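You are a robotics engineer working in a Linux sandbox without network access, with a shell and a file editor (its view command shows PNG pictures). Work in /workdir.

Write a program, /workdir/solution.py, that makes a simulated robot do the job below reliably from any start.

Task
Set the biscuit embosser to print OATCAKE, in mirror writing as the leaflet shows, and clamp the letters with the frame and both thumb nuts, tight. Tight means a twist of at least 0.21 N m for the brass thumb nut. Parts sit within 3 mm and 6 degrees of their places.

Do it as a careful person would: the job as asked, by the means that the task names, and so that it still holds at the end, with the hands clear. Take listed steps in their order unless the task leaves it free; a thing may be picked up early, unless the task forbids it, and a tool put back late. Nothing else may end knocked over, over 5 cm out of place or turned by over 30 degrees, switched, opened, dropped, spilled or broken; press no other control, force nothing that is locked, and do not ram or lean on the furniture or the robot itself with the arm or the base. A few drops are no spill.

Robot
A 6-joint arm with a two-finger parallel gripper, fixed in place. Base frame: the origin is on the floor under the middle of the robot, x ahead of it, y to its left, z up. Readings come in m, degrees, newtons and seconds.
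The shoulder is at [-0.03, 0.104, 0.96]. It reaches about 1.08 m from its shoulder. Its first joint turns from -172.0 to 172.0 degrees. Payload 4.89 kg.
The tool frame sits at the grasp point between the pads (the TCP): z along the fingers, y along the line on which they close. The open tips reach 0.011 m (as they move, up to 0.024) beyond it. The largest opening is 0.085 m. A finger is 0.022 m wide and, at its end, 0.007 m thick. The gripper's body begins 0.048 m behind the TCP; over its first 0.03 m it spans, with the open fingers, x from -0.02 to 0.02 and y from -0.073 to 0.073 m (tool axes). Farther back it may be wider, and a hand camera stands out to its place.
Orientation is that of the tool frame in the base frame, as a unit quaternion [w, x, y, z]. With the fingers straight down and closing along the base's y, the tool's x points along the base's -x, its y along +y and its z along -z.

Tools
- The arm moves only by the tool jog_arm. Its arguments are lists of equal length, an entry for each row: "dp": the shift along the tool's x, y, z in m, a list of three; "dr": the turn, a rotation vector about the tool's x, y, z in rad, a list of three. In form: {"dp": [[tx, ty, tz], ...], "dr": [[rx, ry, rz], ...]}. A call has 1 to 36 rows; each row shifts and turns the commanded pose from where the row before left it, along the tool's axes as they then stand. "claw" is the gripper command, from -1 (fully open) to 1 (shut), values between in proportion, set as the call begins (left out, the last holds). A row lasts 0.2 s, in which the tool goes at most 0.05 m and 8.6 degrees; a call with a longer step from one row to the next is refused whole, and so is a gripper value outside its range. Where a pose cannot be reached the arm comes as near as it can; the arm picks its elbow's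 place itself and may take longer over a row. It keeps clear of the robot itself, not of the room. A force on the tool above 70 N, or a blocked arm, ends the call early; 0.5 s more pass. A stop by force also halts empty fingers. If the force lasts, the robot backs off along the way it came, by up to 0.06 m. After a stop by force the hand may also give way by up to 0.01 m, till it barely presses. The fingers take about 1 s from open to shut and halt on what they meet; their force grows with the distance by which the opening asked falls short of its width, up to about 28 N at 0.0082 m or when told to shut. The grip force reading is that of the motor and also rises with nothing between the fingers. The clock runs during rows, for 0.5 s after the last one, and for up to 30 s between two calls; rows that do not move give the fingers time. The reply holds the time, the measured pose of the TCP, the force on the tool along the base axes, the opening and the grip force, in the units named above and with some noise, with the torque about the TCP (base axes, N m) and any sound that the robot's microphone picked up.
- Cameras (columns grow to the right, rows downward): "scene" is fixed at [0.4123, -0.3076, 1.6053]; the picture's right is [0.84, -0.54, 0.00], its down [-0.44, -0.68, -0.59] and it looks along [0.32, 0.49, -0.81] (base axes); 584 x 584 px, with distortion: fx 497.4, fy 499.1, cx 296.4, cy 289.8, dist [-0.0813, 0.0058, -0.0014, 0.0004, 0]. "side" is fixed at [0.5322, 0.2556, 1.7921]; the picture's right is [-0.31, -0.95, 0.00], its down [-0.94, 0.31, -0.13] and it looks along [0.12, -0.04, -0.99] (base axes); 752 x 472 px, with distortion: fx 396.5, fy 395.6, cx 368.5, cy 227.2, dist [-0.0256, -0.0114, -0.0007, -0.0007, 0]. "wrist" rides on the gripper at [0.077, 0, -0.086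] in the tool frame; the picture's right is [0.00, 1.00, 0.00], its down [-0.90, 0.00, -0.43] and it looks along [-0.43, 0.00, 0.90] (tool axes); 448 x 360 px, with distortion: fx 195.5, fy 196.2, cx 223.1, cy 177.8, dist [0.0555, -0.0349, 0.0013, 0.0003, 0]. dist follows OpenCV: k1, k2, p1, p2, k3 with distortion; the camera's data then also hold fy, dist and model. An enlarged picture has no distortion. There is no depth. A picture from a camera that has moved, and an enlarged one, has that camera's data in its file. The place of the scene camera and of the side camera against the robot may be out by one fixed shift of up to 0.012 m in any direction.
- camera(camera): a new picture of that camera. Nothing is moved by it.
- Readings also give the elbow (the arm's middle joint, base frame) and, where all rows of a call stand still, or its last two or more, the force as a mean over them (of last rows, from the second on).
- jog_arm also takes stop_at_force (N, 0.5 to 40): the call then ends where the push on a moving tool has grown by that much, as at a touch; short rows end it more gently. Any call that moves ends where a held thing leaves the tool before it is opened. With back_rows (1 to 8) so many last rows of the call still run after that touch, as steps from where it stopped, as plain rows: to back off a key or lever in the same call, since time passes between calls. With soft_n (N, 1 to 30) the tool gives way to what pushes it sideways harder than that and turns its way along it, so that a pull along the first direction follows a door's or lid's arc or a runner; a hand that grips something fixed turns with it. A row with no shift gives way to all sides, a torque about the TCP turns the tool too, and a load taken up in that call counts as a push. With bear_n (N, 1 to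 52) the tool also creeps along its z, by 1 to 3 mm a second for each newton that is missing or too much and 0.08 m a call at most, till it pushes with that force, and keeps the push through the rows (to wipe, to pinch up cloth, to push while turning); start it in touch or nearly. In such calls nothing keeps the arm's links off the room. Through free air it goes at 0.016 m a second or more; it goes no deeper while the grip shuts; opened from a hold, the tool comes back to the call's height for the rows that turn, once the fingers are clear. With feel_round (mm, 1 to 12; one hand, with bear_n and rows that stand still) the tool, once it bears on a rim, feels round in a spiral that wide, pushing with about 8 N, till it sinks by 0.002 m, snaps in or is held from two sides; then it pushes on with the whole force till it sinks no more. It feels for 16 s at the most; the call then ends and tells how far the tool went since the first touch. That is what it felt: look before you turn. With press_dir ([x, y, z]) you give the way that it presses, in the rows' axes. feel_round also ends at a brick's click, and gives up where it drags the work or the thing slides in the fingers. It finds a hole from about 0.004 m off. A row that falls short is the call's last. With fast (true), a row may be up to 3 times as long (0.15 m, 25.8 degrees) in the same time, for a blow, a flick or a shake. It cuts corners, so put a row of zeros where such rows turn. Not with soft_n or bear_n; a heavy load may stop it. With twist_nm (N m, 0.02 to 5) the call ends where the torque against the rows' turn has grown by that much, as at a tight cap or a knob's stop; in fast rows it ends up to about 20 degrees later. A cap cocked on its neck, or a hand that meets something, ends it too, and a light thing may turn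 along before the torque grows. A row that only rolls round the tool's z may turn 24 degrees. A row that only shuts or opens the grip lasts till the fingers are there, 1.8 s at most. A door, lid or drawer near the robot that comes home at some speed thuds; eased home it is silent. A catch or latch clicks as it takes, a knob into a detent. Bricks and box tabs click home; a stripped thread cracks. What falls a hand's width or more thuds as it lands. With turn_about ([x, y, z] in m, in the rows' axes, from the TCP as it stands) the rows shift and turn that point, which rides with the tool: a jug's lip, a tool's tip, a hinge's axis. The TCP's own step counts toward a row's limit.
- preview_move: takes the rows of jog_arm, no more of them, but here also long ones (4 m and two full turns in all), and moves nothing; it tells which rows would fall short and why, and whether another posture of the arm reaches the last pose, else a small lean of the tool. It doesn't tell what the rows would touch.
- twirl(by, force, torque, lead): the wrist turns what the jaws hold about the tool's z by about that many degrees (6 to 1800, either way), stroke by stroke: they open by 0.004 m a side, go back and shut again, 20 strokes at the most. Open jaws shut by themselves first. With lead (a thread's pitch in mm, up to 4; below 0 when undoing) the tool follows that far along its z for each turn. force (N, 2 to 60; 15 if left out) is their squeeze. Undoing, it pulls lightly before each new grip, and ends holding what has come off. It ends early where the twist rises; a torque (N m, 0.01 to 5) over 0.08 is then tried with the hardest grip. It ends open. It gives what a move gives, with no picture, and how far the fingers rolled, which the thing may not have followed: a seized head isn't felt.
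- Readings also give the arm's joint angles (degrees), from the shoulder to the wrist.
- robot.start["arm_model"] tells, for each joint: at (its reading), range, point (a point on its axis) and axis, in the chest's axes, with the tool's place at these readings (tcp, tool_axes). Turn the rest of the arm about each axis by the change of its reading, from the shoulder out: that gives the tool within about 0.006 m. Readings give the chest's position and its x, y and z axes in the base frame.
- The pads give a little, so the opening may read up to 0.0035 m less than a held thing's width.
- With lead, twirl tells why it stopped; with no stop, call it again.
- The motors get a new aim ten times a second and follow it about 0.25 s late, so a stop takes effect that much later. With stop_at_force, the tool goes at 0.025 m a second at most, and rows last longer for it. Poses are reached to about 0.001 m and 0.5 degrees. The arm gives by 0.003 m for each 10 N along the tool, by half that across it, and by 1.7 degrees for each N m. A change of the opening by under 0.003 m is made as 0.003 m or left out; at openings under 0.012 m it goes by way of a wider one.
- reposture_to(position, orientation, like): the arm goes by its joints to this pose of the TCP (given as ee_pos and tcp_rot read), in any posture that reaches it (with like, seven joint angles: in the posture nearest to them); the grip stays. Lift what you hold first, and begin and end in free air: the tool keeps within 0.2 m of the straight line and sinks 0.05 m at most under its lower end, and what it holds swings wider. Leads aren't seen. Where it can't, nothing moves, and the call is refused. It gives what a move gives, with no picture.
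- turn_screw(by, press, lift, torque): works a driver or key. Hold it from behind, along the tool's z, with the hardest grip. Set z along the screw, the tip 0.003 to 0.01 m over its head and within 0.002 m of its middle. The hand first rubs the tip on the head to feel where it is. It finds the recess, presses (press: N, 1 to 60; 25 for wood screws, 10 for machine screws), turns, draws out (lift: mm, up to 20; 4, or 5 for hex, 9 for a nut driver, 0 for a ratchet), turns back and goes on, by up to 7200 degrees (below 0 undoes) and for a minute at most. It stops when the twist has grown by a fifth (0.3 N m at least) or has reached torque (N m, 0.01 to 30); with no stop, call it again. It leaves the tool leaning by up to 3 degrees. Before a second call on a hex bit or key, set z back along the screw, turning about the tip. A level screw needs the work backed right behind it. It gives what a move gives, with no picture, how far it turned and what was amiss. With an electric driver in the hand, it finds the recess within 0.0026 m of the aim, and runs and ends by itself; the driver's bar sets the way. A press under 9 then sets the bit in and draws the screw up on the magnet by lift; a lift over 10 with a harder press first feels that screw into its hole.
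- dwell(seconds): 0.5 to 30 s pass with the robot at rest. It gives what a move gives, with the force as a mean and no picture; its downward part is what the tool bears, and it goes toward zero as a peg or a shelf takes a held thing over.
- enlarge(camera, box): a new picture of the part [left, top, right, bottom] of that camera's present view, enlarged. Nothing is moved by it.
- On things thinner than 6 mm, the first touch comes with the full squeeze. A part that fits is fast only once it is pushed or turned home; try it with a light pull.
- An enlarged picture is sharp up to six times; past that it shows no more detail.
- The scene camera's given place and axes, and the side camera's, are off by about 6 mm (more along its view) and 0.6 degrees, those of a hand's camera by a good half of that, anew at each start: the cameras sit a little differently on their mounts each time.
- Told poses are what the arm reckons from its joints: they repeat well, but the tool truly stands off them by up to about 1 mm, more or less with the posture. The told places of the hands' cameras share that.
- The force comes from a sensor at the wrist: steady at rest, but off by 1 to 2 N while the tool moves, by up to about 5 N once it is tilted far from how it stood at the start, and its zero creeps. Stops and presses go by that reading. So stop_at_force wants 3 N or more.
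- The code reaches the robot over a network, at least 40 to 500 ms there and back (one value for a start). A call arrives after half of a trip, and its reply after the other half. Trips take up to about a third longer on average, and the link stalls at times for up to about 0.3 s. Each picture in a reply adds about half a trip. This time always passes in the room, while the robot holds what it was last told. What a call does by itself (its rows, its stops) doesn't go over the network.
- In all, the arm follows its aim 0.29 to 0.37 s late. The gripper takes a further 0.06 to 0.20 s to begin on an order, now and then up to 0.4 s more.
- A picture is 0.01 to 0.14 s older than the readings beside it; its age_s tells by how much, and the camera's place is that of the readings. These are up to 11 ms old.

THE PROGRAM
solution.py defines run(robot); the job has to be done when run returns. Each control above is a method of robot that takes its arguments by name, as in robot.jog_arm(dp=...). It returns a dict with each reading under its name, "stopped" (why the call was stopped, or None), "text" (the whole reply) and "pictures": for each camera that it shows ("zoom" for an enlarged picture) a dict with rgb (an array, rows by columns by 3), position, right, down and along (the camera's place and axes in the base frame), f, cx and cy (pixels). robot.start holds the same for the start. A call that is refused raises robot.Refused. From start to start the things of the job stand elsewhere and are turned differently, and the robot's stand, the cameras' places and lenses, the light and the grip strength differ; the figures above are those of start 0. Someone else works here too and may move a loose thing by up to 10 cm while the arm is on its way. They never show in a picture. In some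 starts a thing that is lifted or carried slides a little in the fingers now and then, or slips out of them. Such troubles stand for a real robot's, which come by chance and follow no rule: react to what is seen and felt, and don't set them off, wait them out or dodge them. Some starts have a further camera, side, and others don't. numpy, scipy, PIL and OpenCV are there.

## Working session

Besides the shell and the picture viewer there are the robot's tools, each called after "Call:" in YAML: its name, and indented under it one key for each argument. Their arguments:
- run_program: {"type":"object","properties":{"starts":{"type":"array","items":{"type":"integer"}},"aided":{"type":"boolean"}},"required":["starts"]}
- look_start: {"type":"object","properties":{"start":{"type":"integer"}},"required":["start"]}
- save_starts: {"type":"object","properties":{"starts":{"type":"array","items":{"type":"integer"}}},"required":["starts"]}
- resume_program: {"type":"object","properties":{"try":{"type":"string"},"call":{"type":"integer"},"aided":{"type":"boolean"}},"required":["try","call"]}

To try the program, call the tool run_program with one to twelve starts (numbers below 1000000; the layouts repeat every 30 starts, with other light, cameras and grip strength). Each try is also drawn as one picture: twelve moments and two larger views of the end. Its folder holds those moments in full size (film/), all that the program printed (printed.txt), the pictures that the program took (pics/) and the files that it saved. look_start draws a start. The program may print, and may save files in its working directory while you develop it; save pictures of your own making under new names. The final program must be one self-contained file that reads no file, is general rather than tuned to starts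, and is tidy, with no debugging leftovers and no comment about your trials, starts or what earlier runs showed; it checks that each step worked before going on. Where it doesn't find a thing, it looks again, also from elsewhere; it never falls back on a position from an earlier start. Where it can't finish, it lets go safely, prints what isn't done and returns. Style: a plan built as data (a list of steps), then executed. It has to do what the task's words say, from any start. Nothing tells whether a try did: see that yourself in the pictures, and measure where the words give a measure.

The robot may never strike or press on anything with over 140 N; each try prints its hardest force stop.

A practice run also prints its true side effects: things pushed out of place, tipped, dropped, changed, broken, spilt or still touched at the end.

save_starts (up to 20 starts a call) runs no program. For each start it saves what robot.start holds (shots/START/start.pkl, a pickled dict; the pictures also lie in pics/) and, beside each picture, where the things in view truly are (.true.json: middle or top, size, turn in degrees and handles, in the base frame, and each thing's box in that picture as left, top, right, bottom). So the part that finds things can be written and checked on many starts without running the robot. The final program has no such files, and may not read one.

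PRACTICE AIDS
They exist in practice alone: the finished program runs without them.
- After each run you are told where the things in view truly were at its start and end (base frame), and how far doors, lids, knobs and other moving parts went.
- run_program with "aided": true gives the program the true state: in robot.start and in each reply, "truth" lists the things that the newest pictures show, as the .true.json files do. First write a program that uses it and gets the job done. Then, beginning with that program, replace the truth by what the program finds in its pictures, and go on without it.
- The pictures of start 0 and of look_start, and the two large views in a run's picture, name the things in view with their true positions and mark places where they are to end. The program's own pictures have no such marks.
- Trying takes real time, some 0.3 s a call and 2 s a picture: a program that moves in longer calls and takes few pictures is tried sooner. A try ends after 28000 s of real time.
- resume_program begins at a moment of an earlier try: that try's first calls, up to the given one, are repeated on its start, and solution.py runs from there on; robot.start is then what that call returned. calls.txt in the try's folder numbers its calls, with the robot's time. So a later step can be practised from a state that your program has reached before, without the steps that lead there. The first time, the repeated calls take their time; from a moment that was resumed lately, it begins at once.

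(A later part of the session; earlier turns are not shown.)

Call:
run_program:
  starts: [120,121,122,123,124,125,126,127,128,129,130,131]

```text
start 120: the program ran to its end; ended at 1359 s after 795 calls; force stops 0; side effects: none; picture: runs/032_start120/film.png
truly, at the start (base frame, m): embosser bed middle [0.865, 0.2, 0.774], turned -90.0 degrees; letter o block middle [0.934, 0.275, 0.766], turned -87.0 degrees; letter a block middle [0.908, -0.115, 0.766], turned -168.0 degrees; letter t block middle [0.97, 0.429, 0.765], turned 74.0 degrees; letter c block middle [0.955, 0.107, 0.766], turned 10.0 degrees; letter a block middle [0.694, -0.051, 0.766], turned 43.0 degrees; letter k block middle [0.674, 0.41, 0.765], turned -98.0 degrees; letter e block middle [0.798, 0.117, 0.766], turned -86.0 degrees; clamp frame middle [0.725, 0.2, 0.767], turned -90.0 degrees; brass thumb nut middle [0.655, 0.493, 0.75], turned 157.0 degrees; brass thumb nut middle [0.655, -0.115, 0.75], turned 18.0 degrees; gooseberry pot middle [0.55, -0.477, 0.763], turned -90.0 degrees; lemon curd pot middle [0.475, -0.477, 0.763], turned -90.0 degrees; raspberry pot middle [0.625, -0.477, 0.763], turned -90.0 degrees; plum pot middle [0.7, -0.477, 0.763], turned -90.0 degrees; jam holder middle [0.615, -0.567, 0.75], turned 0.0 degrees
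truly, at the end (base frame, m): embosser bed middle [0.864, 0.2, 0.774], turned -90.0 degrees; letter o block middle [0.864, 0.122, 0.777], turned -90.0 degrees; letter a block middle [0.865, 0.226, 0.777], turned -90.0 degrees; letter t block middle [0.865, 0.174, 0.777], turned -90.0 degrees; letter c block middle [0.865, 0.2, 0.777], turned -90.0 degrees; letter a block middle [0.865, 0.148, 0.777], turned -90.0 degrees; letter k block middle [0.864, 0.252, 0.777], turned -90.0 degrees; letter e block middle [0.864, 0.278, 0.777], turned -90.0 degrees; clamp frame middle [0.864, 0.201, 0.775], turned -90.0 degrees; brass thumb nut middle [0.864, 0.312, 0.786], turned 175.0 degrees; brass thumb nut middle [0.864, 0.088, 0.786], turned -96.0 degrees; letter l block middle [0.815, 0.0, 0.766], turned -81.0 degrees; blue prep board middle [0.835, 0.2, 0.752], turned -90.0 degrees; embosser leaflet middle [1.108, 0.2, 0.873], turned -90.0 degrees
truly, parts that move: counter bell button slides from 0 (shut) to 4 (open) mm: -0 at the start, -0 to -0 on the way, -0 at the end; next customer button slides from 0 (shut) to 4 (open) mm: -0 at the start, -0 to -0 on the way, -0 at the end
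OATCAKE is set and clamped; the nuts took 0.37 and 0.37 N m

start 121: the program ran to its end; ended at 1243 s after 764 calls; force stops 0; side effects: none; picture: runs/032_start121/film.png
truly, at the start (base frame, m): embosser bed middle [0.784, 0.178, 0.774], turned 104.0 degrees; letter o block middle [0.886, 0.407, 0.766], turned 151.0 degrees; letter a block middle [0.912, -0.075, 0.766], turned -88.0 degrees; letter t block middle [0.792, 0.429, 0.765], turned -17.0 degrees; letter c block middle [0.892, 0.107, 0.766], turned 5.0 degrees; letter a block middle [0.639, -0.085, 0.766], turned 3.0 degrees; letter k block middle [0.594, 0.295, 0.755], turned -133.0 degrees; letter e block middle [0.774, -0.16, 0.766], turned -56.0 degrees; clamp frame middle [0.675, 0.2, 0.767], turned -90.0 degrees; brass thumb nut middle [0.723, 0.427, 0.758], turned 10.0 degrees; brass thumb nut middle [0.605, 0.212, 0.75], turned 78.0 degrees; lemon curd pot middle [0.425, -0.477, 0.763], turned -90.0 degrees; gooseberry pot middle [0.5, -0.477, 0.763], turned -90.0 degrees; raspberry pot middle [0.575, -0.477, 0.763], turned -90.0 degrees
truly, at the end (base frame, m): embosser bed middle [0.784, 0.178, 0.774], turned 104.0 degrees; letter o block middle [0.802, 0.103, 0.777], turned 103.0 degrees; letter a block middle [0.796, 0.128, 0.777], turned -77.0 degrees; letter t block middle [0.79, 0.153, 0.777], turned -77.0 degrees; letter c block middle [0.784, 0.179, 0.777], turned -76.0 degrees; letter a block middle [0.778, 0.204, 0.777], turned -76.0 degrees; letter k block middle [0.772, 0.228, 0.777], turned -77.0 degrees; letter e block middle [0.766, 0.254, 0.777], turned -76.0 degrees; clamp frame middle [0.784, 0.178, 0.775], turned -77.0 degrees;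 brass thumb nut middle [0.81, 0.069, 0.786], turned 8.0 degrees; brass thumb nut middle [0.757, 0.287, 0.786], turned -59.0 degrees; letter l block middle [0.765, 0.0, 0.766], turned -81.0 degrees; blue prep board middle [0.785, 0.2, 0.752], turned -90.0 degrees; embosser leaflet middle [1.058, 0.2, 0.873], turned -90.0 degrees
truly, parts that move: next customer button slides from 0 (shut) to 4 (open) mm: -0 at the start, -0 to -0 on the way, -0 at the end
OATCAKE is set and clamped; the nuts took 0.36 and 0.36 N m

start 122: the program ran to its end; ended at 1450 s after 818 calls; force stops 0; side effects: none; picture: runs/032_start122/film.png
truly, at the start (base frame, m): embosser bed middle [0.816, 0.116, 0.774], turned -105.0 degrees; letter o block middle [0.76, 0.341, 0.766], turned 11.0 degrees; letter a block middle [0.792, -0.153, 0.766], turned 32.0 degrees; letter t block middle [0.929, 0.412, 0.765], turned -87.0 degrees; letter c block middle [0.931, 0.236, 0.766], turned 162.0 degrees; letter a block middle [0.603, 0.091, 0.756], turned 0.0 degrees; letter k block middle [0.635, 0.41, 0.765], turned -18.0 degrees; letter e block middle [0.899, -0.078, 0.766], turned -11.0 degrees; clamp frame middle [0.675, 0.15, 0.767], turned -90.0 degrees; brass thumb nut middle [0.585, 0.154, 0.748], turned 130.0 degrees; brass thumb nut middle [0.605, -0.161, 0.75], turned 26.0 degrees
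truly, at the end (base frame, m): embosser bed middle [0.815, 0.116, 0.774], turned -105.0 degrees; letter o block middle [0.795, 0.04, 0.777], turned 75.0 degrees; letter a block middle [0.823, 0.141, 0.777], turned -105.0 degrees; letter t block middle [0.809, 0.091, 0.777], turned -105.0 degrees; letter c block middle [0.816, 0.116, 0.777], turned -105.0 degrees; letter a block middle [0.803, 0.066, 0.777], turned -105.0 degrees; letter k block middle [0.829, 0.166, 0.777], turned -105.0 degrees; letter e block middle [0.836, 0.191, 0.777], turned -105.0 degrees; clamp frame middle [0.816, 0.116, 0.775], turned -105.0 degrees; brass thumb nut middle [0.787, 0.008, 0.786], turned 116.0 degrees; brass thumb nut middle [0.844, 0.224, 0.786], turned -115.0 degrees; letter l block middle [0.765, -0.05, 0.766], turned -81.0 degrees; blue prep board middle [0.785, 0.15, 0.752], turned -90.0 degrees; embosser leaflet middle [1.058, 0.15, 0.873], turned -90.0 degrees
truly, parts that move: ticket lever turns from 0 (shut) to 55 (open) degrees: -0 at the start, -0 to -0 on the way, -0 at the end; queue back button slides from 0 (shut) to 4 (open) mm: -0 at the start, -0 to -0 on the way, -0 at the end
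Trouble at 'set letter 6, K': the arm was stopped on its way (stopped in row 5: the held thing left the tool; the commanded pose is now the measured one)
OATCAKE is set and clamped; the nuts took 0.36 and 0.38 N m

start 123: the program ran to its end; ended at 1437 s after 739 calls; force stops 0; side effects: none; picture: runs/032_start123/film.png
truly, at the start (base frame, m): embosser bed middle [0.915, 0.1, 0.774], turned -90.0 degrees; letter o block middle [0.998, 0.196, 0.766], turned 52.0 degrees; letter a block middle [0.844, -0.221, 0.766], turned 64.0 degrees; letter t block middle [0.879, 0.417, 0.765], turned -81.0 degrees; letter c block middle [0.989, 0.005, 0.766], turned 4.0 degrees; letter a block middle [0.689, -0.197, 0.756], turned -88.0 degrees; letter k block middle [0.783, 0.372, 0.765], turned -62.0 degrees; letter e block middle [0.951, -0.123, 0.766], turned -129.0 degrees; clamp frame middle [0.775, 0.1, 0.767], turned -90.0 degrees; brass thumb nut middle [0.692, 0.317, 0.748], turned -78.0 degrees; brass thumb nut middle [0.676, -0.081, 0.748], turned -165.0 degrees; letter l block middle [0.865, -0.1, 0.766], turned -81.0 degrees
truly, at the end (base frame, m): embosser bed middle [0.915, 0.1, 0.774], turned -90.0 degrees; letter o block middle [0.914, 0.022, 0.777], turned 89.0 degrees; letter a block middle [0.915, 0.048, 0.777], turned -91.0 degrees; letter t block middle [0.915, 0.073, 0.777], turned -90.0 degrees; letter c block middle [0.915, 0.1, 0.777], turned -90.0 degrees; letter a block middle [0.915, 0.126, 0.777], turned -90.0 degrees; letter k block middle [0.915, 0.152, 0.777], turned -91.0 degrees; letter e block middle [0.916, 0.177, 0.777], turned -90.0 degrees; clamp frame middle [0.915, 0.1, 0.775], turned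 -91.0 degrees; brass thumb nut middle [0.915, 0.212, 0.786], turned -65.0 degrees; brass thumb nut middle [0.914, -0.012, 0.786], turned 43.0 degrees; letter l block middle [0.865, -0.1, 0.766], turned -81.0 degrees; blue prep board middle [0.885, 0.1, 0.752], turned -90.0 degrees; embosser leaflet middle [1.159, 0.09, 0.873], turned -90.0 degrees; letter r block middle [0.955, 0.37, 0.766], turned -94.0 degrees
Trouble at 'put the right nut on its stud': the nut has slipped from the fingers
OATCAKE is set and clamped; the nuts took 0.41 and 0.36 N m

start 124: the program ran to its end; ended at 1223 s after 745 calls; force stops 0; side effects: none; picture: runs/032_start124/film.png
truly, at the start (base frame, m): embosser bed middle [0.93, 0.111, 0.774], turned 103.0 degrees; letter o block middle [0.961, 0.297, 0.766], turned -158.0 degrees; letter a block middle [0.9, -0.21, 0.766], turned 98.0 degrees; letter t block middle [0.856, 0.396, 0.765], turned 153.0 degrees; letter c block middle [0.955, -0.05, 0.766], turned -86.0 degrees; letter a block middle [0.842, 0.169, 0.766], turned -157.0 degrees; letter k block middle [0.81, 0.389, 0.765], turned -169.0 degrees; letter e block middle [1.037, -0.103, 0.766], turned -37.0 degrees; clamp frame middle [0.775, 0.15, 0.767], turned -90.0 degrees; brass thumb nut middle [0.717, 0.469, 0.758], turned -77.0 degrees; brass thumb nut middle [0.788, -0.193, 0.758], turned 28.0 degrees; letter l block middle [0.865, -0.05, 0.766], turned -81.0 degrees
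truly, at the end (base frame, m): embosser bed middle [0.93, 0.112, 0.774], turned 103.0 degrees; letter o block middle [0.948, 0.036, 0.777], turned -78.0 degrees; letter a block middle [0.925, 0.137, 0.777], turned -77.0 degrees; letter t block middle [0.936, 0.086, 0.777], turned -77.0 degrees; letter c block middle [0.931, 0.111, 0.777], turned -77.0 degrees; letter a block middle [0.942, 0.061, 0.777], turned -77.0 degrees; letter k block middle [0.919, 0.162, 0.777], turned -77.0 degrees; letter e block middle [0.913, 0.188, 0.777], turned -77.0 degrees; clamp frame middle [0.93, 0.111, 0.775], turned -78.0 degrees; brass thumb nut middle [0.906, 0.221, 0.786], turned -68.0 degrees; brass thumb nut middle [0.955, 0.002, 0.786], turned -87.0 degrees; letter l block middle [0.865, -0.05, 0.766], turned -81.0 degrees; blue prep board middle [0.885, 0.15, 0.752], turned -90.0 degrees; embosser leaflet middle [1.158, 0.15, 0.873], turned -90.0 degrees
truly, parts that move: counter bell button slides from 0 (shut) to 4 (open) mm: -0 at the start, -0 to -0 on the way, -0 at the end
OATCAKE is set and clamped; the nuts took 0.34 and 0.36 N m

start 125: the program ran to its end; ended at 1006 s after 670 calls; force stops 0; side effects: none; picture: runs/032_start125/film.png
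truly, at the start (base frame, m): embosser bed middle [0.865, 0.15, 0.774], turned -90.0 degrees; letter o block middle [0.925, 0.268, 0.766], turned 3.0 degrees; letter a block middle [0.848, -0.176, 0.766], turned -59.0 degrees; letter t block middle [0.807, 0.319, 0.765], turned -58.0 degrees; letter c block middle [0.95, 0.063, 0.766], turned -147.0 degrees; letter a block middle [0.784, -0.165, 0.766], turned -122.0 degrees; letter k block middle [0.64, 0.259, 0.755], turned 1.0 degrees; letter e block middle [0.911, -0.209, 0.766], turned 131.0 degrees; clamp frame middle [0.725, 0.15, 0.767], turned -90.0 degrees; brass thumb nut middle [0.722, 0.501, 0.758], turned -61.0 degrees; brass thumb nut middle [0.696, -0.093, 0.758], turned -114.0 degrees
truly, at the end (base frame, m): embosser bed middle [0.863, 0.149, 0.774], turned -90.0 degrees; letter o block middle [0.863, 0.071, 0.777], turned 89.0 degrees; letter a block middle [0.864, 0.098, 0.777], turned -90.0 degrees; letter t block middle [0.864, 0.124, 0.777], turned -90.0 degrees; letter c block middle [0.864, 0.149, 0.777], turned -90.0 degrees; letter a block middle [0.864, 0.175, 0.777], turned -90.0 degrees; letter k block middle [0.864, 0.202, 0.777], turned -91.0 degrees; letter e block middle [0.864, 0.227, 0.777], turned -91.0 degrees; clamp frame middle [0.864, 0.149, 0.775], turned -91.0 degrees; brass thumb nut middle [0.864, 0.261, 0.786], turned -53.0 degrees; brass thumb nut middle [0.863, 0.037, 0.786], turned 104.0 degrees; letter l block middle [0.815, -0.05, 0.766], turned -81.0 degrees; blue prep board middle [0.835, 0.15, 0.752], turned -90.0 degrees; embosser leaflet middle [1.108, 0.15, 0.873], turned -90.0 degrees
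truly, parts that move: next customer button slides from 0 (shut) to 4 (open) mm: -0 at the start, -0 to -0 on the way, -0 at the end
OATCAKE is set and clamped; the nuts took 0.37 and 0.40 N m

start 126: the program ran to its end; ended at 1269 s after 765 calls; force stops 0; side effects: none; picture: runs/032_start126/film.png
truly, at the start (base frame, m): embosser bed middle [0.801, 0.175, 0.774], turned -89.0 degrees; letter o block middle [0.874, 0.294, 0.766], turned -57.0 degrees; letter a block middle [0.774, -0.166, 0.766], turned 112.0 degrees; letter t block middle [0.88, 0.46, 0.765], turned 111.0 degrees; letter c block middle [0.871, 0.12, 0.766], turned -3.0 degrees; letter a block middle [0.655, -0.029, 0.766], turned 23.0 degrees; letter k block middle [0.543, 0.216, 0.755], turned 100.0 degrees; letter e block middle [0.693, -0.161, 0.766], turned -65.0 degrees; clamp frame middle [0.625, 0.2, 0.767], turned -90.0 degrees; brass thumb nut middle [0.53, 0.311, 0.748], turned -19.0 degrees; brass thumb nut middle [0.57, -0.073, 0.758], turned -147.0 degrees; gooseberry pot middle [0.45, -0.477, 0.763], turned -90.0 degrees; raspberry pot middle [0.525, -0.477, 0.763], turned -90.0 degrees; lemon curd pot middle [0.375, -0.477, 0.763], turned -90.0 degrees; plum pot middle [0.6, -0.477, 0.763], turned -90.0 degrees; apricot pot middle [0.675, -0.477, 0.763], turned -90.0 degrees
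truly, at the end (base frame, m): embosser bed middle [0.801, 0.175, 0.774], turned -89.0 degrees; letter o block middle [0.802, 0.098, 0.777], turned -90.0 degrees; letter a block middle [0.801, 0.202, 0.777], turned -89.0 degrees; letter t block middle [0.801, 0.149, 0.777], turned -89.0 degrees; letter c block middle [0.801, 0.176, 0.777], turned -89.0 degrees; letter a block middle [0.801, 0.124, 0.777], turned -90.0 degrees; letter k block middle [0.8, 0.227, 0.777], turned -89.0 degrees; letter e block middle [0.8, 0.254, 0.777], turned -90.0 degrees; clamp frame middle [0.801, 0.175, 0.775], turned -90.0 degrees; brass thumb nut middle [0.799, 0.287, 0.786], turned -5.0 degrees; brass thumb nut middle [0.802, 0.063, 0.786], turned 90.0 degrees; letter l block middle [0.715, 0.0, 0.766], turned -81.0 degrees; blue prep board middle [0.735, 0.2, 0.752], turned -90.0 degrees; embosser leaflet middle [1.008, 0.2, 0.873], turned -90.0 degrees
truly, parts that move: counter bell button slides from 0 (shut) to 4 (open) mm: -0 at the start, -0 to -0 on the way, -0 at the end; next customer button slides from 0 (shut) to 4 (open) mm: -0 at the start, -0 to -0 on the way, -0 at the end
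Trouble at 'set letter 2, A': the arm was stopped on its way (stopped in row 5: the held thing left the tool; the commanded pose is now the measured one)
OATCAKE is set and clamped; the nuts took 0.39 and 0.37 N m

start 127: the program ran to its end; ended at 1342 s after 875 calls; force stops 0; side effects: none; picture: runs/032_start127/film.png
truly, at the start (base frame, m): embosser bed middle [0.844, 0.179, 0.774], turned 73.0 degrees; letter o block middle [0.958, 0.172, 0.766], turned 127.0 degrees; letter a block middle [0.977, -0.084, 0.766], turned 100.0 degrees; letter t block middle [0.807, 0.408, 0.765], turned 80.0 degrees; letter c block middle [0.964, -0.019, 0.766], turned 119.0 degrees; letter a block middle [0.63, -0.002, 0.756], turned 52.0 degrees; letter k block middle [0.634, 0.466, 0.751], turned -125.0 degrees; letter e block middle [0.956, -0.143, 0.766], turned 107.0 degrees; clamp frame middle [0.725, 0.2, 0.767], turned -90.0 degrees; brass thumb nut middle [0.695, 0.535, 0.758], turned -147.0 degrees; brass thumb nut middle [0.773, -0.09, 0.758], turned -19.0 degrees; blue prep board middle [0.835, 0.2, 0.752], turned -90.0 degrees; letter l block middle [0.815, 0.0, 0.766], turned -81.0 degrees
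truly, at the end (base frame, m): embosser bed middle [0.844, 0.179, 0.774], turned 72.0 degrees; letter o block middle [0.82, 0.105, 0.777], turned 72.0 degrees; letter a block middle [0.852, 0.204, 0.777], turned -108.0 degrees; letter t block middle [0.836, 0.155, 0.777], turned -108.0 degrees; letter c block middle [0.844, 0.179, 0.777], turned -108.0 degrees; letter a block middle [0.828, 0.13, 0.777], turned -108.0 degrees; letter k block middle [0.86, 0.229, 0.777], turned -108.0 degrees; letter e block middle [0.868, 0.253, 0.777], turned -108.0 degrees; clamp frame middle [0.844, 0.179, 0.775], turned -108.0 degrees; brass thumb nut middle [0.878, 0.286, 0.786], turned -158.0 degrees; brass thumb nut middle [0.81, 0.073, 0.786], turned -178.0 degrees; letter l block middle [0.815, 0.0, 0.766], turned -81.0 degrees; blue prep board middle [0.835, 0.2, 0.752], turned -90.0 degrees; embosser leaflet middle [1.11, 0.212, 0.873], turned -90.0 degrees
truly, parts that move: counter bell button slides from 0 (shut) to 4 (open) mm: -0 at the start, -0 to -0 on the way, -0 at the end; next customer button slides from 0 (shut) to 4 (open) mm: -0 at the start, -0 to -0 on the way, -0 at the end
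OATCAKE is set and clamped; the nuts took 0.34 and 0.32 N m

start 128: the program ran to its end; ended at 1274 s after 791 calls; force stops 0; side effects: none; picture: runs/032_start128/film.png
truly, at the start (base frame, m): embosser bed middle [0.865, 0.15, 0.774], turned -90.0 degrees; letter o block middle [0.939, 0.36, 0.766], turned 123.0 degrees; letter a block middle [0.989, -0.133, 0.766], turned 23.0 degrees; letter t block middle [0.797, 0.376, 0.765], turned 101.0 degrees; letter c block middle [0.952, 0.037, 0.766], turned -115.0 degrees; letter a block middle [0.639, 0.138, 0.751], turned -22.0 degrees; letter k block middle [0.67, 0.334, 0.765], turned -138.0 degrees; letter e block middle [0.858, -0.18, 0.766], turned -12.0 degrees; clamp frame middle [0.725, 0.15, 0.767], turned -90.0 degrees; brass thumb nut middle [0.654, 0.247, 0.75], turned 96.0 degrees; brass thumb nut middle [0.685, -0.165, 0.758], turned -132.0 degrees; letter l block middle [0.815, -0.05, 0.766], turned -81.0 degrees
truly, at the end (base frame, m): embosser bed middle [0.865, 0.15, 0.774], turned -90.0 degrees; letter o block middle [0.864, 0.072, 0.777], turned 90.0 degrees; letter a block middle [0.864, 0.098, 0.777], turned -91.0 degrees; letter t block middle [0.865, 0.124, 0.777], turned -90.0 degrees; letter c block middle [0.865, 0.15, 0.777], turned -91.0 degrees; letter a block middle [0.865, 0.176, 0.777], turned -90.0 degrees; letter k block middle [0.865, 0.202, 0.777], turned -90.0 degrees; letter e block middle [0.865, 0.228, 0.777], turned -91.0 degrees; clamp frame middle [0.865, 0.15, 0.775], turned -91.0 degrees; brass thumb nut middle [0.865, 0.262, 0.786], turned 125.0 degrees; brass thumb nut middle [0.864, 0.038, 0.786], turned 89.0 degrees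; letter l block middle [0.815, -0.05, 0.766], turned -81.0 degrees; blue prep board middle [0.835, 0.15, 0.752], turned -90.0 degrees; embosser leaflet middle [1.108, 0.15, 0.873], turned -90.0 degrees
truly, parts that move: counter bell button slides from 0 (shut) to 4 (open) mm: -0 at the start, -0 to -0 on the way, -0 at the end; next customer button slides from 0 (shut) to 4 (open) mm: -0 at the start, -0 to -0 on the way, -0 at the end
OATCAKE is set and clamped; the nuts took 0.36 and 0.39 N m

start 129: the program ran to its end; ended at 1134 s after 697 calls; force stops 0; side effects: none; picture: runs/032_start129/film.png
truly, at the start (base frame, m): embosser bed middle [0.915, 0.15, 0.774], turned -90.0 degrees; letter o block middle [0.968, 0.318, 0.766], turned -140.0 degrees; letter a block middle [0.844, -0.181, 0.766], turned -169.0 degrees; letter t block middle [0.851, 0.496, 0.765], turned -161.0 degrees; letter c block middle [0.938, -0.048, 0.766], turned -86.0 degrees; letter a block middle [0.756, -0.17, 0.766], turned -15.0 degrees; letter k block middle [0.678, 0.184, 0.755], turned 84.0 degrees; letter e block middle [1.022, -0.082, 0.766], turned 168.0 degrees; clamp frame middle [0.775, 0.15, 0.767], turned -90.0 degrees; brass thumb nut middle [0.785, 0.518, 0.758], turned -99.0 degrees; brass thumb nut middle [0.705, -0.117, 0.75], turned -21.0 degrees; lemon curd pot middle [0.525, -0.527, 0.763], turned -90.0 degrees; gooseberry pot middle [0.6, -0.527, 0.763], turned -90.0 degrees
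truly, at the end (base frame, m): embosser bed middle [0.914, 0.15, 0.774], turned -90.0 degrees; letter o block middle [0.914, 0.072, 0.777], turned -90.0 degrees; letter a block middle [0.914, 0.098, 0.777], turned -90.0 degrees; letter t block middle [0.914, 0.123, 0.777], turned -90.0 degrees; letter c block middle [0.914, 0.15, 0.777], turned -90.0 degrees; letter a block middle [0.915, 0.176, 0.777], turned -90.0 degrees; letter k block middle [0.914, 0.202, 0.777], turned -90.0 degrees; letter e block middle [0.915, 0.228, 0.777], turned -90.0 degrees; clamp frame middle [0.914, 0.15, 0.775], turned -91.0 degrees; brass thumb nut middle [0.914, 0.038, 0.786], turned -92.0 degrees; brass thumb nut middle [0.914, 0.262, 0.786], turned -173.0 degrees; letter l block middle [0.865, -0.05, 0.766], turned -81.0 degrees; blue prep board middle [0.885, 0.15, 0.752], turned -90.0 degrees; embosser leaflet middle [1.158, 0.15, 0.873], turned -90.0 degrees
truly, parts that move: counter bell button slides from 0 (shut) to 4 (open) mm: -0 at the start, -0 to -0 on the way, -0 at the end
OATCAKE is set and clamped; the nuts took 0.36 and 0.40 N m

start 130: the program ran to its end; ended at 1335 s after 843 calls; force stops 0; side effects: none; picture: runs/032_start130/film.png
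truly, at the start (base frame, m): embosser bed middle [0.815, 0.15, 0.774], turned -90.0 degrees; letter o block middle [0.925, 0.231, 0.766], turned -47.0 degrees; letter a block middle [0.751, 0.009, 0.766], turned 22.0 degrees; letter t block middle [0.863, 0.469, 0.765], turned 30.0 degrees; letter c block middle [0.883, 0.169, 0.766], turned -6.0 degrees; letter a block middle [0.711, -0.123, 0.766], turned -69.0 degrees; letter k block middle [0.572, 0.463, 0.751], turned 168.0 degrees; letter e block middle [0.939, -0.147, 0.766], turned 7.0 degrees; clamp frame middle [0.675, 0.15, 0.767], turned -90.0 degrees; brass thumb nut middle [0.599, 0.153, 0.754], turned 105.0 degrees; brass thumb nut middle [0.585, 0.006, 0.748], turned 55.0 degrees; blue prep board middle [0.785, 0.15, 0.752], turned -90.0 degrees; letter l block middle [0.765, -0.05, 0.766], turned -81.0 degrees
truly, at the end (base frame, m): embosser bed middle [0.814, 0.149, 0.774], turned -90.0 degrees; letter o block middle [0.814, 0.071, 0.777], turned -90.0 degrees; letter a block middle [0.814, 0.097, 0.777], turned -90.0 degrees; letter t block middle [0.814, 0.124, 0.777], turned -90.0 degrees; letter c block middle [0.814, 0.15, 0.777], turned -90.0 degrees; letter a block middle [0.814, 0.176, 0.777], turned -90.0 degrees; letter k block middle [0.814, 0.201, 0.777], turned -90.0 degrees; letter e block middle [0.814, 0.228, 0.777], turned -90.0 degrees; clamp frame middle [0.814, 0.15, 0.775], turned -90.0 degrees; brass thumb nut middle [0.813, 0.261, 0.786], turned 130.0 degrees; brass thumb nut middle [0.814, 0.037, 0.786], turned -89.0 degrees; letter l block middle [0.765, -0.05, 0.766], turned -81.0 degrees; blue prep board middle [0.785, 0.15, 0.752], turned -90.0 degrees; embosser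 leaflet middle [1.059, 0.151, 0.873], turned -90.0 degrees
truly, parts that move: ticket lever turns from 0 (shut) to 55 (open) degrees: -0 at the start, -0 to -0 on the way, -0 at the end; counter bell button slides from 0 (shut) to 4 (open) mm: -0 at the start, -0 to -0 on the way, -0 at the end
Trouble at 'set letter 6, K': the K has slipped from the fingers
Trouble at 'put the left nut on its stud': the nut has slipped from the fingers
OATCAKE is set and clamped; the nuts took 0.37 and 0.38 N m

start 131: the program ran to its end; ended at 1478 s after 746 calls; force stops 0; side effects: none; picture: runs/032_start131/film.png
truly, at the start (base frame, m): embosser bed middle [0.912, 0.165, 0.774], turned -90.0 degrees; letter o block middle [0.972, 0.24, 0.766], turned -172.0 degrees; letter a block middle [0.845, 0.073, 0.766], turned 151.0 degrees; letter t block middle [0.846, 0.322, 0.765], turned -66.0 degrees; letter c block middle [0.981, 0.059, 0.766], turned -59.0 degrees; letter a block middle [0.727, -0.106, 0.766], turned -73.0 degrees; letter k block middle [0.789, 0.446, 0.765], turned -95.0 degrees; letter e block middle [1.035, -0.14, 0.766], turned 117.0 degrees; clamp frame middle [0.772, 0.165, 0.767], turned -90.0 degrees; brass thumb nut middle [0.693, 0.194, 0.748], turned 161.0 degrees; brass thumb nut middle [0.812, -0.145, 0.758], turned -170.0 degrees
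truly, at the end (base frame, m): embosser bed middle [0.912, 0.166, 0.774], turned -90.0 degrees; letter o block middle [0.913, 0.088, 0.777], turned 90.0 degrees; letter a block middle [0.913, 0.113, 0.777], turned -90.0 degrees; letter t block middle [0.913, 0.14, 0.777], turned -90.0 degrees; letter c block middle [0.913, 0.166, 0.777], turned -90.0 degrees; letter a block middle [0.913, 0.192, 0.777], turned -90.0 degrees; letter k block middle [0.913, 0.218, 0.777], turned -90.0 degrees; letter e block middle [0.913, 0.243, 0.777], turned -90.0 degrees; clamp frame middle [0.913, 0.166, 0.775], turned -90.0 degrees; brass thumb nut middle [0.912, 0.278, 0.786], turned -163.0 degrees; brass thumb nut middle [0.913, 0.054, 0.786], turned 55.0 degrees; letter l block middle [0.863, -0.035, 0.766], turned -81.0 degrees; blue prep board middle [0.882, 0.165, 0.752], turned -90.0 degrees; embosser leaflet middle [1.158, 0.15, 0.873], turned -90.0 degrees
truly, parts that move: ticket lever turns from 0 (shut) to 55 (open) degrees: -0 at the start, -0 to -0 on the way, -0 at the end
OATCAKE is set and clamped; the nuts took 0.38 and 0.38 N m
```

```bash
cd /workdir && cat build.sh && ./build.sh && grep -c "DEV TAIL" solution.py; wc -l solution.py; python3 dev/names.py solution.py; md5sum solution.py
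```

```text
#!/bin/bash
# usage: build.sh [extra files]; concatenates the sources into solution.py
cd /workdir
if [ $# -eq 0 ]; then cat src/p[0-9]*.py > solution.py; else cat src/p[0-9]*.py "$@" > solution.py; fi
python3 -m py_compile solution.py && wc -l solution.py
1987 solution.py
0
1987 solution.py
undefined set()
unused ['run']
unknown attrs set()
long lines []
c3cecc2910f7d5ba7ba8a94ec940b1e3  solution.py
```

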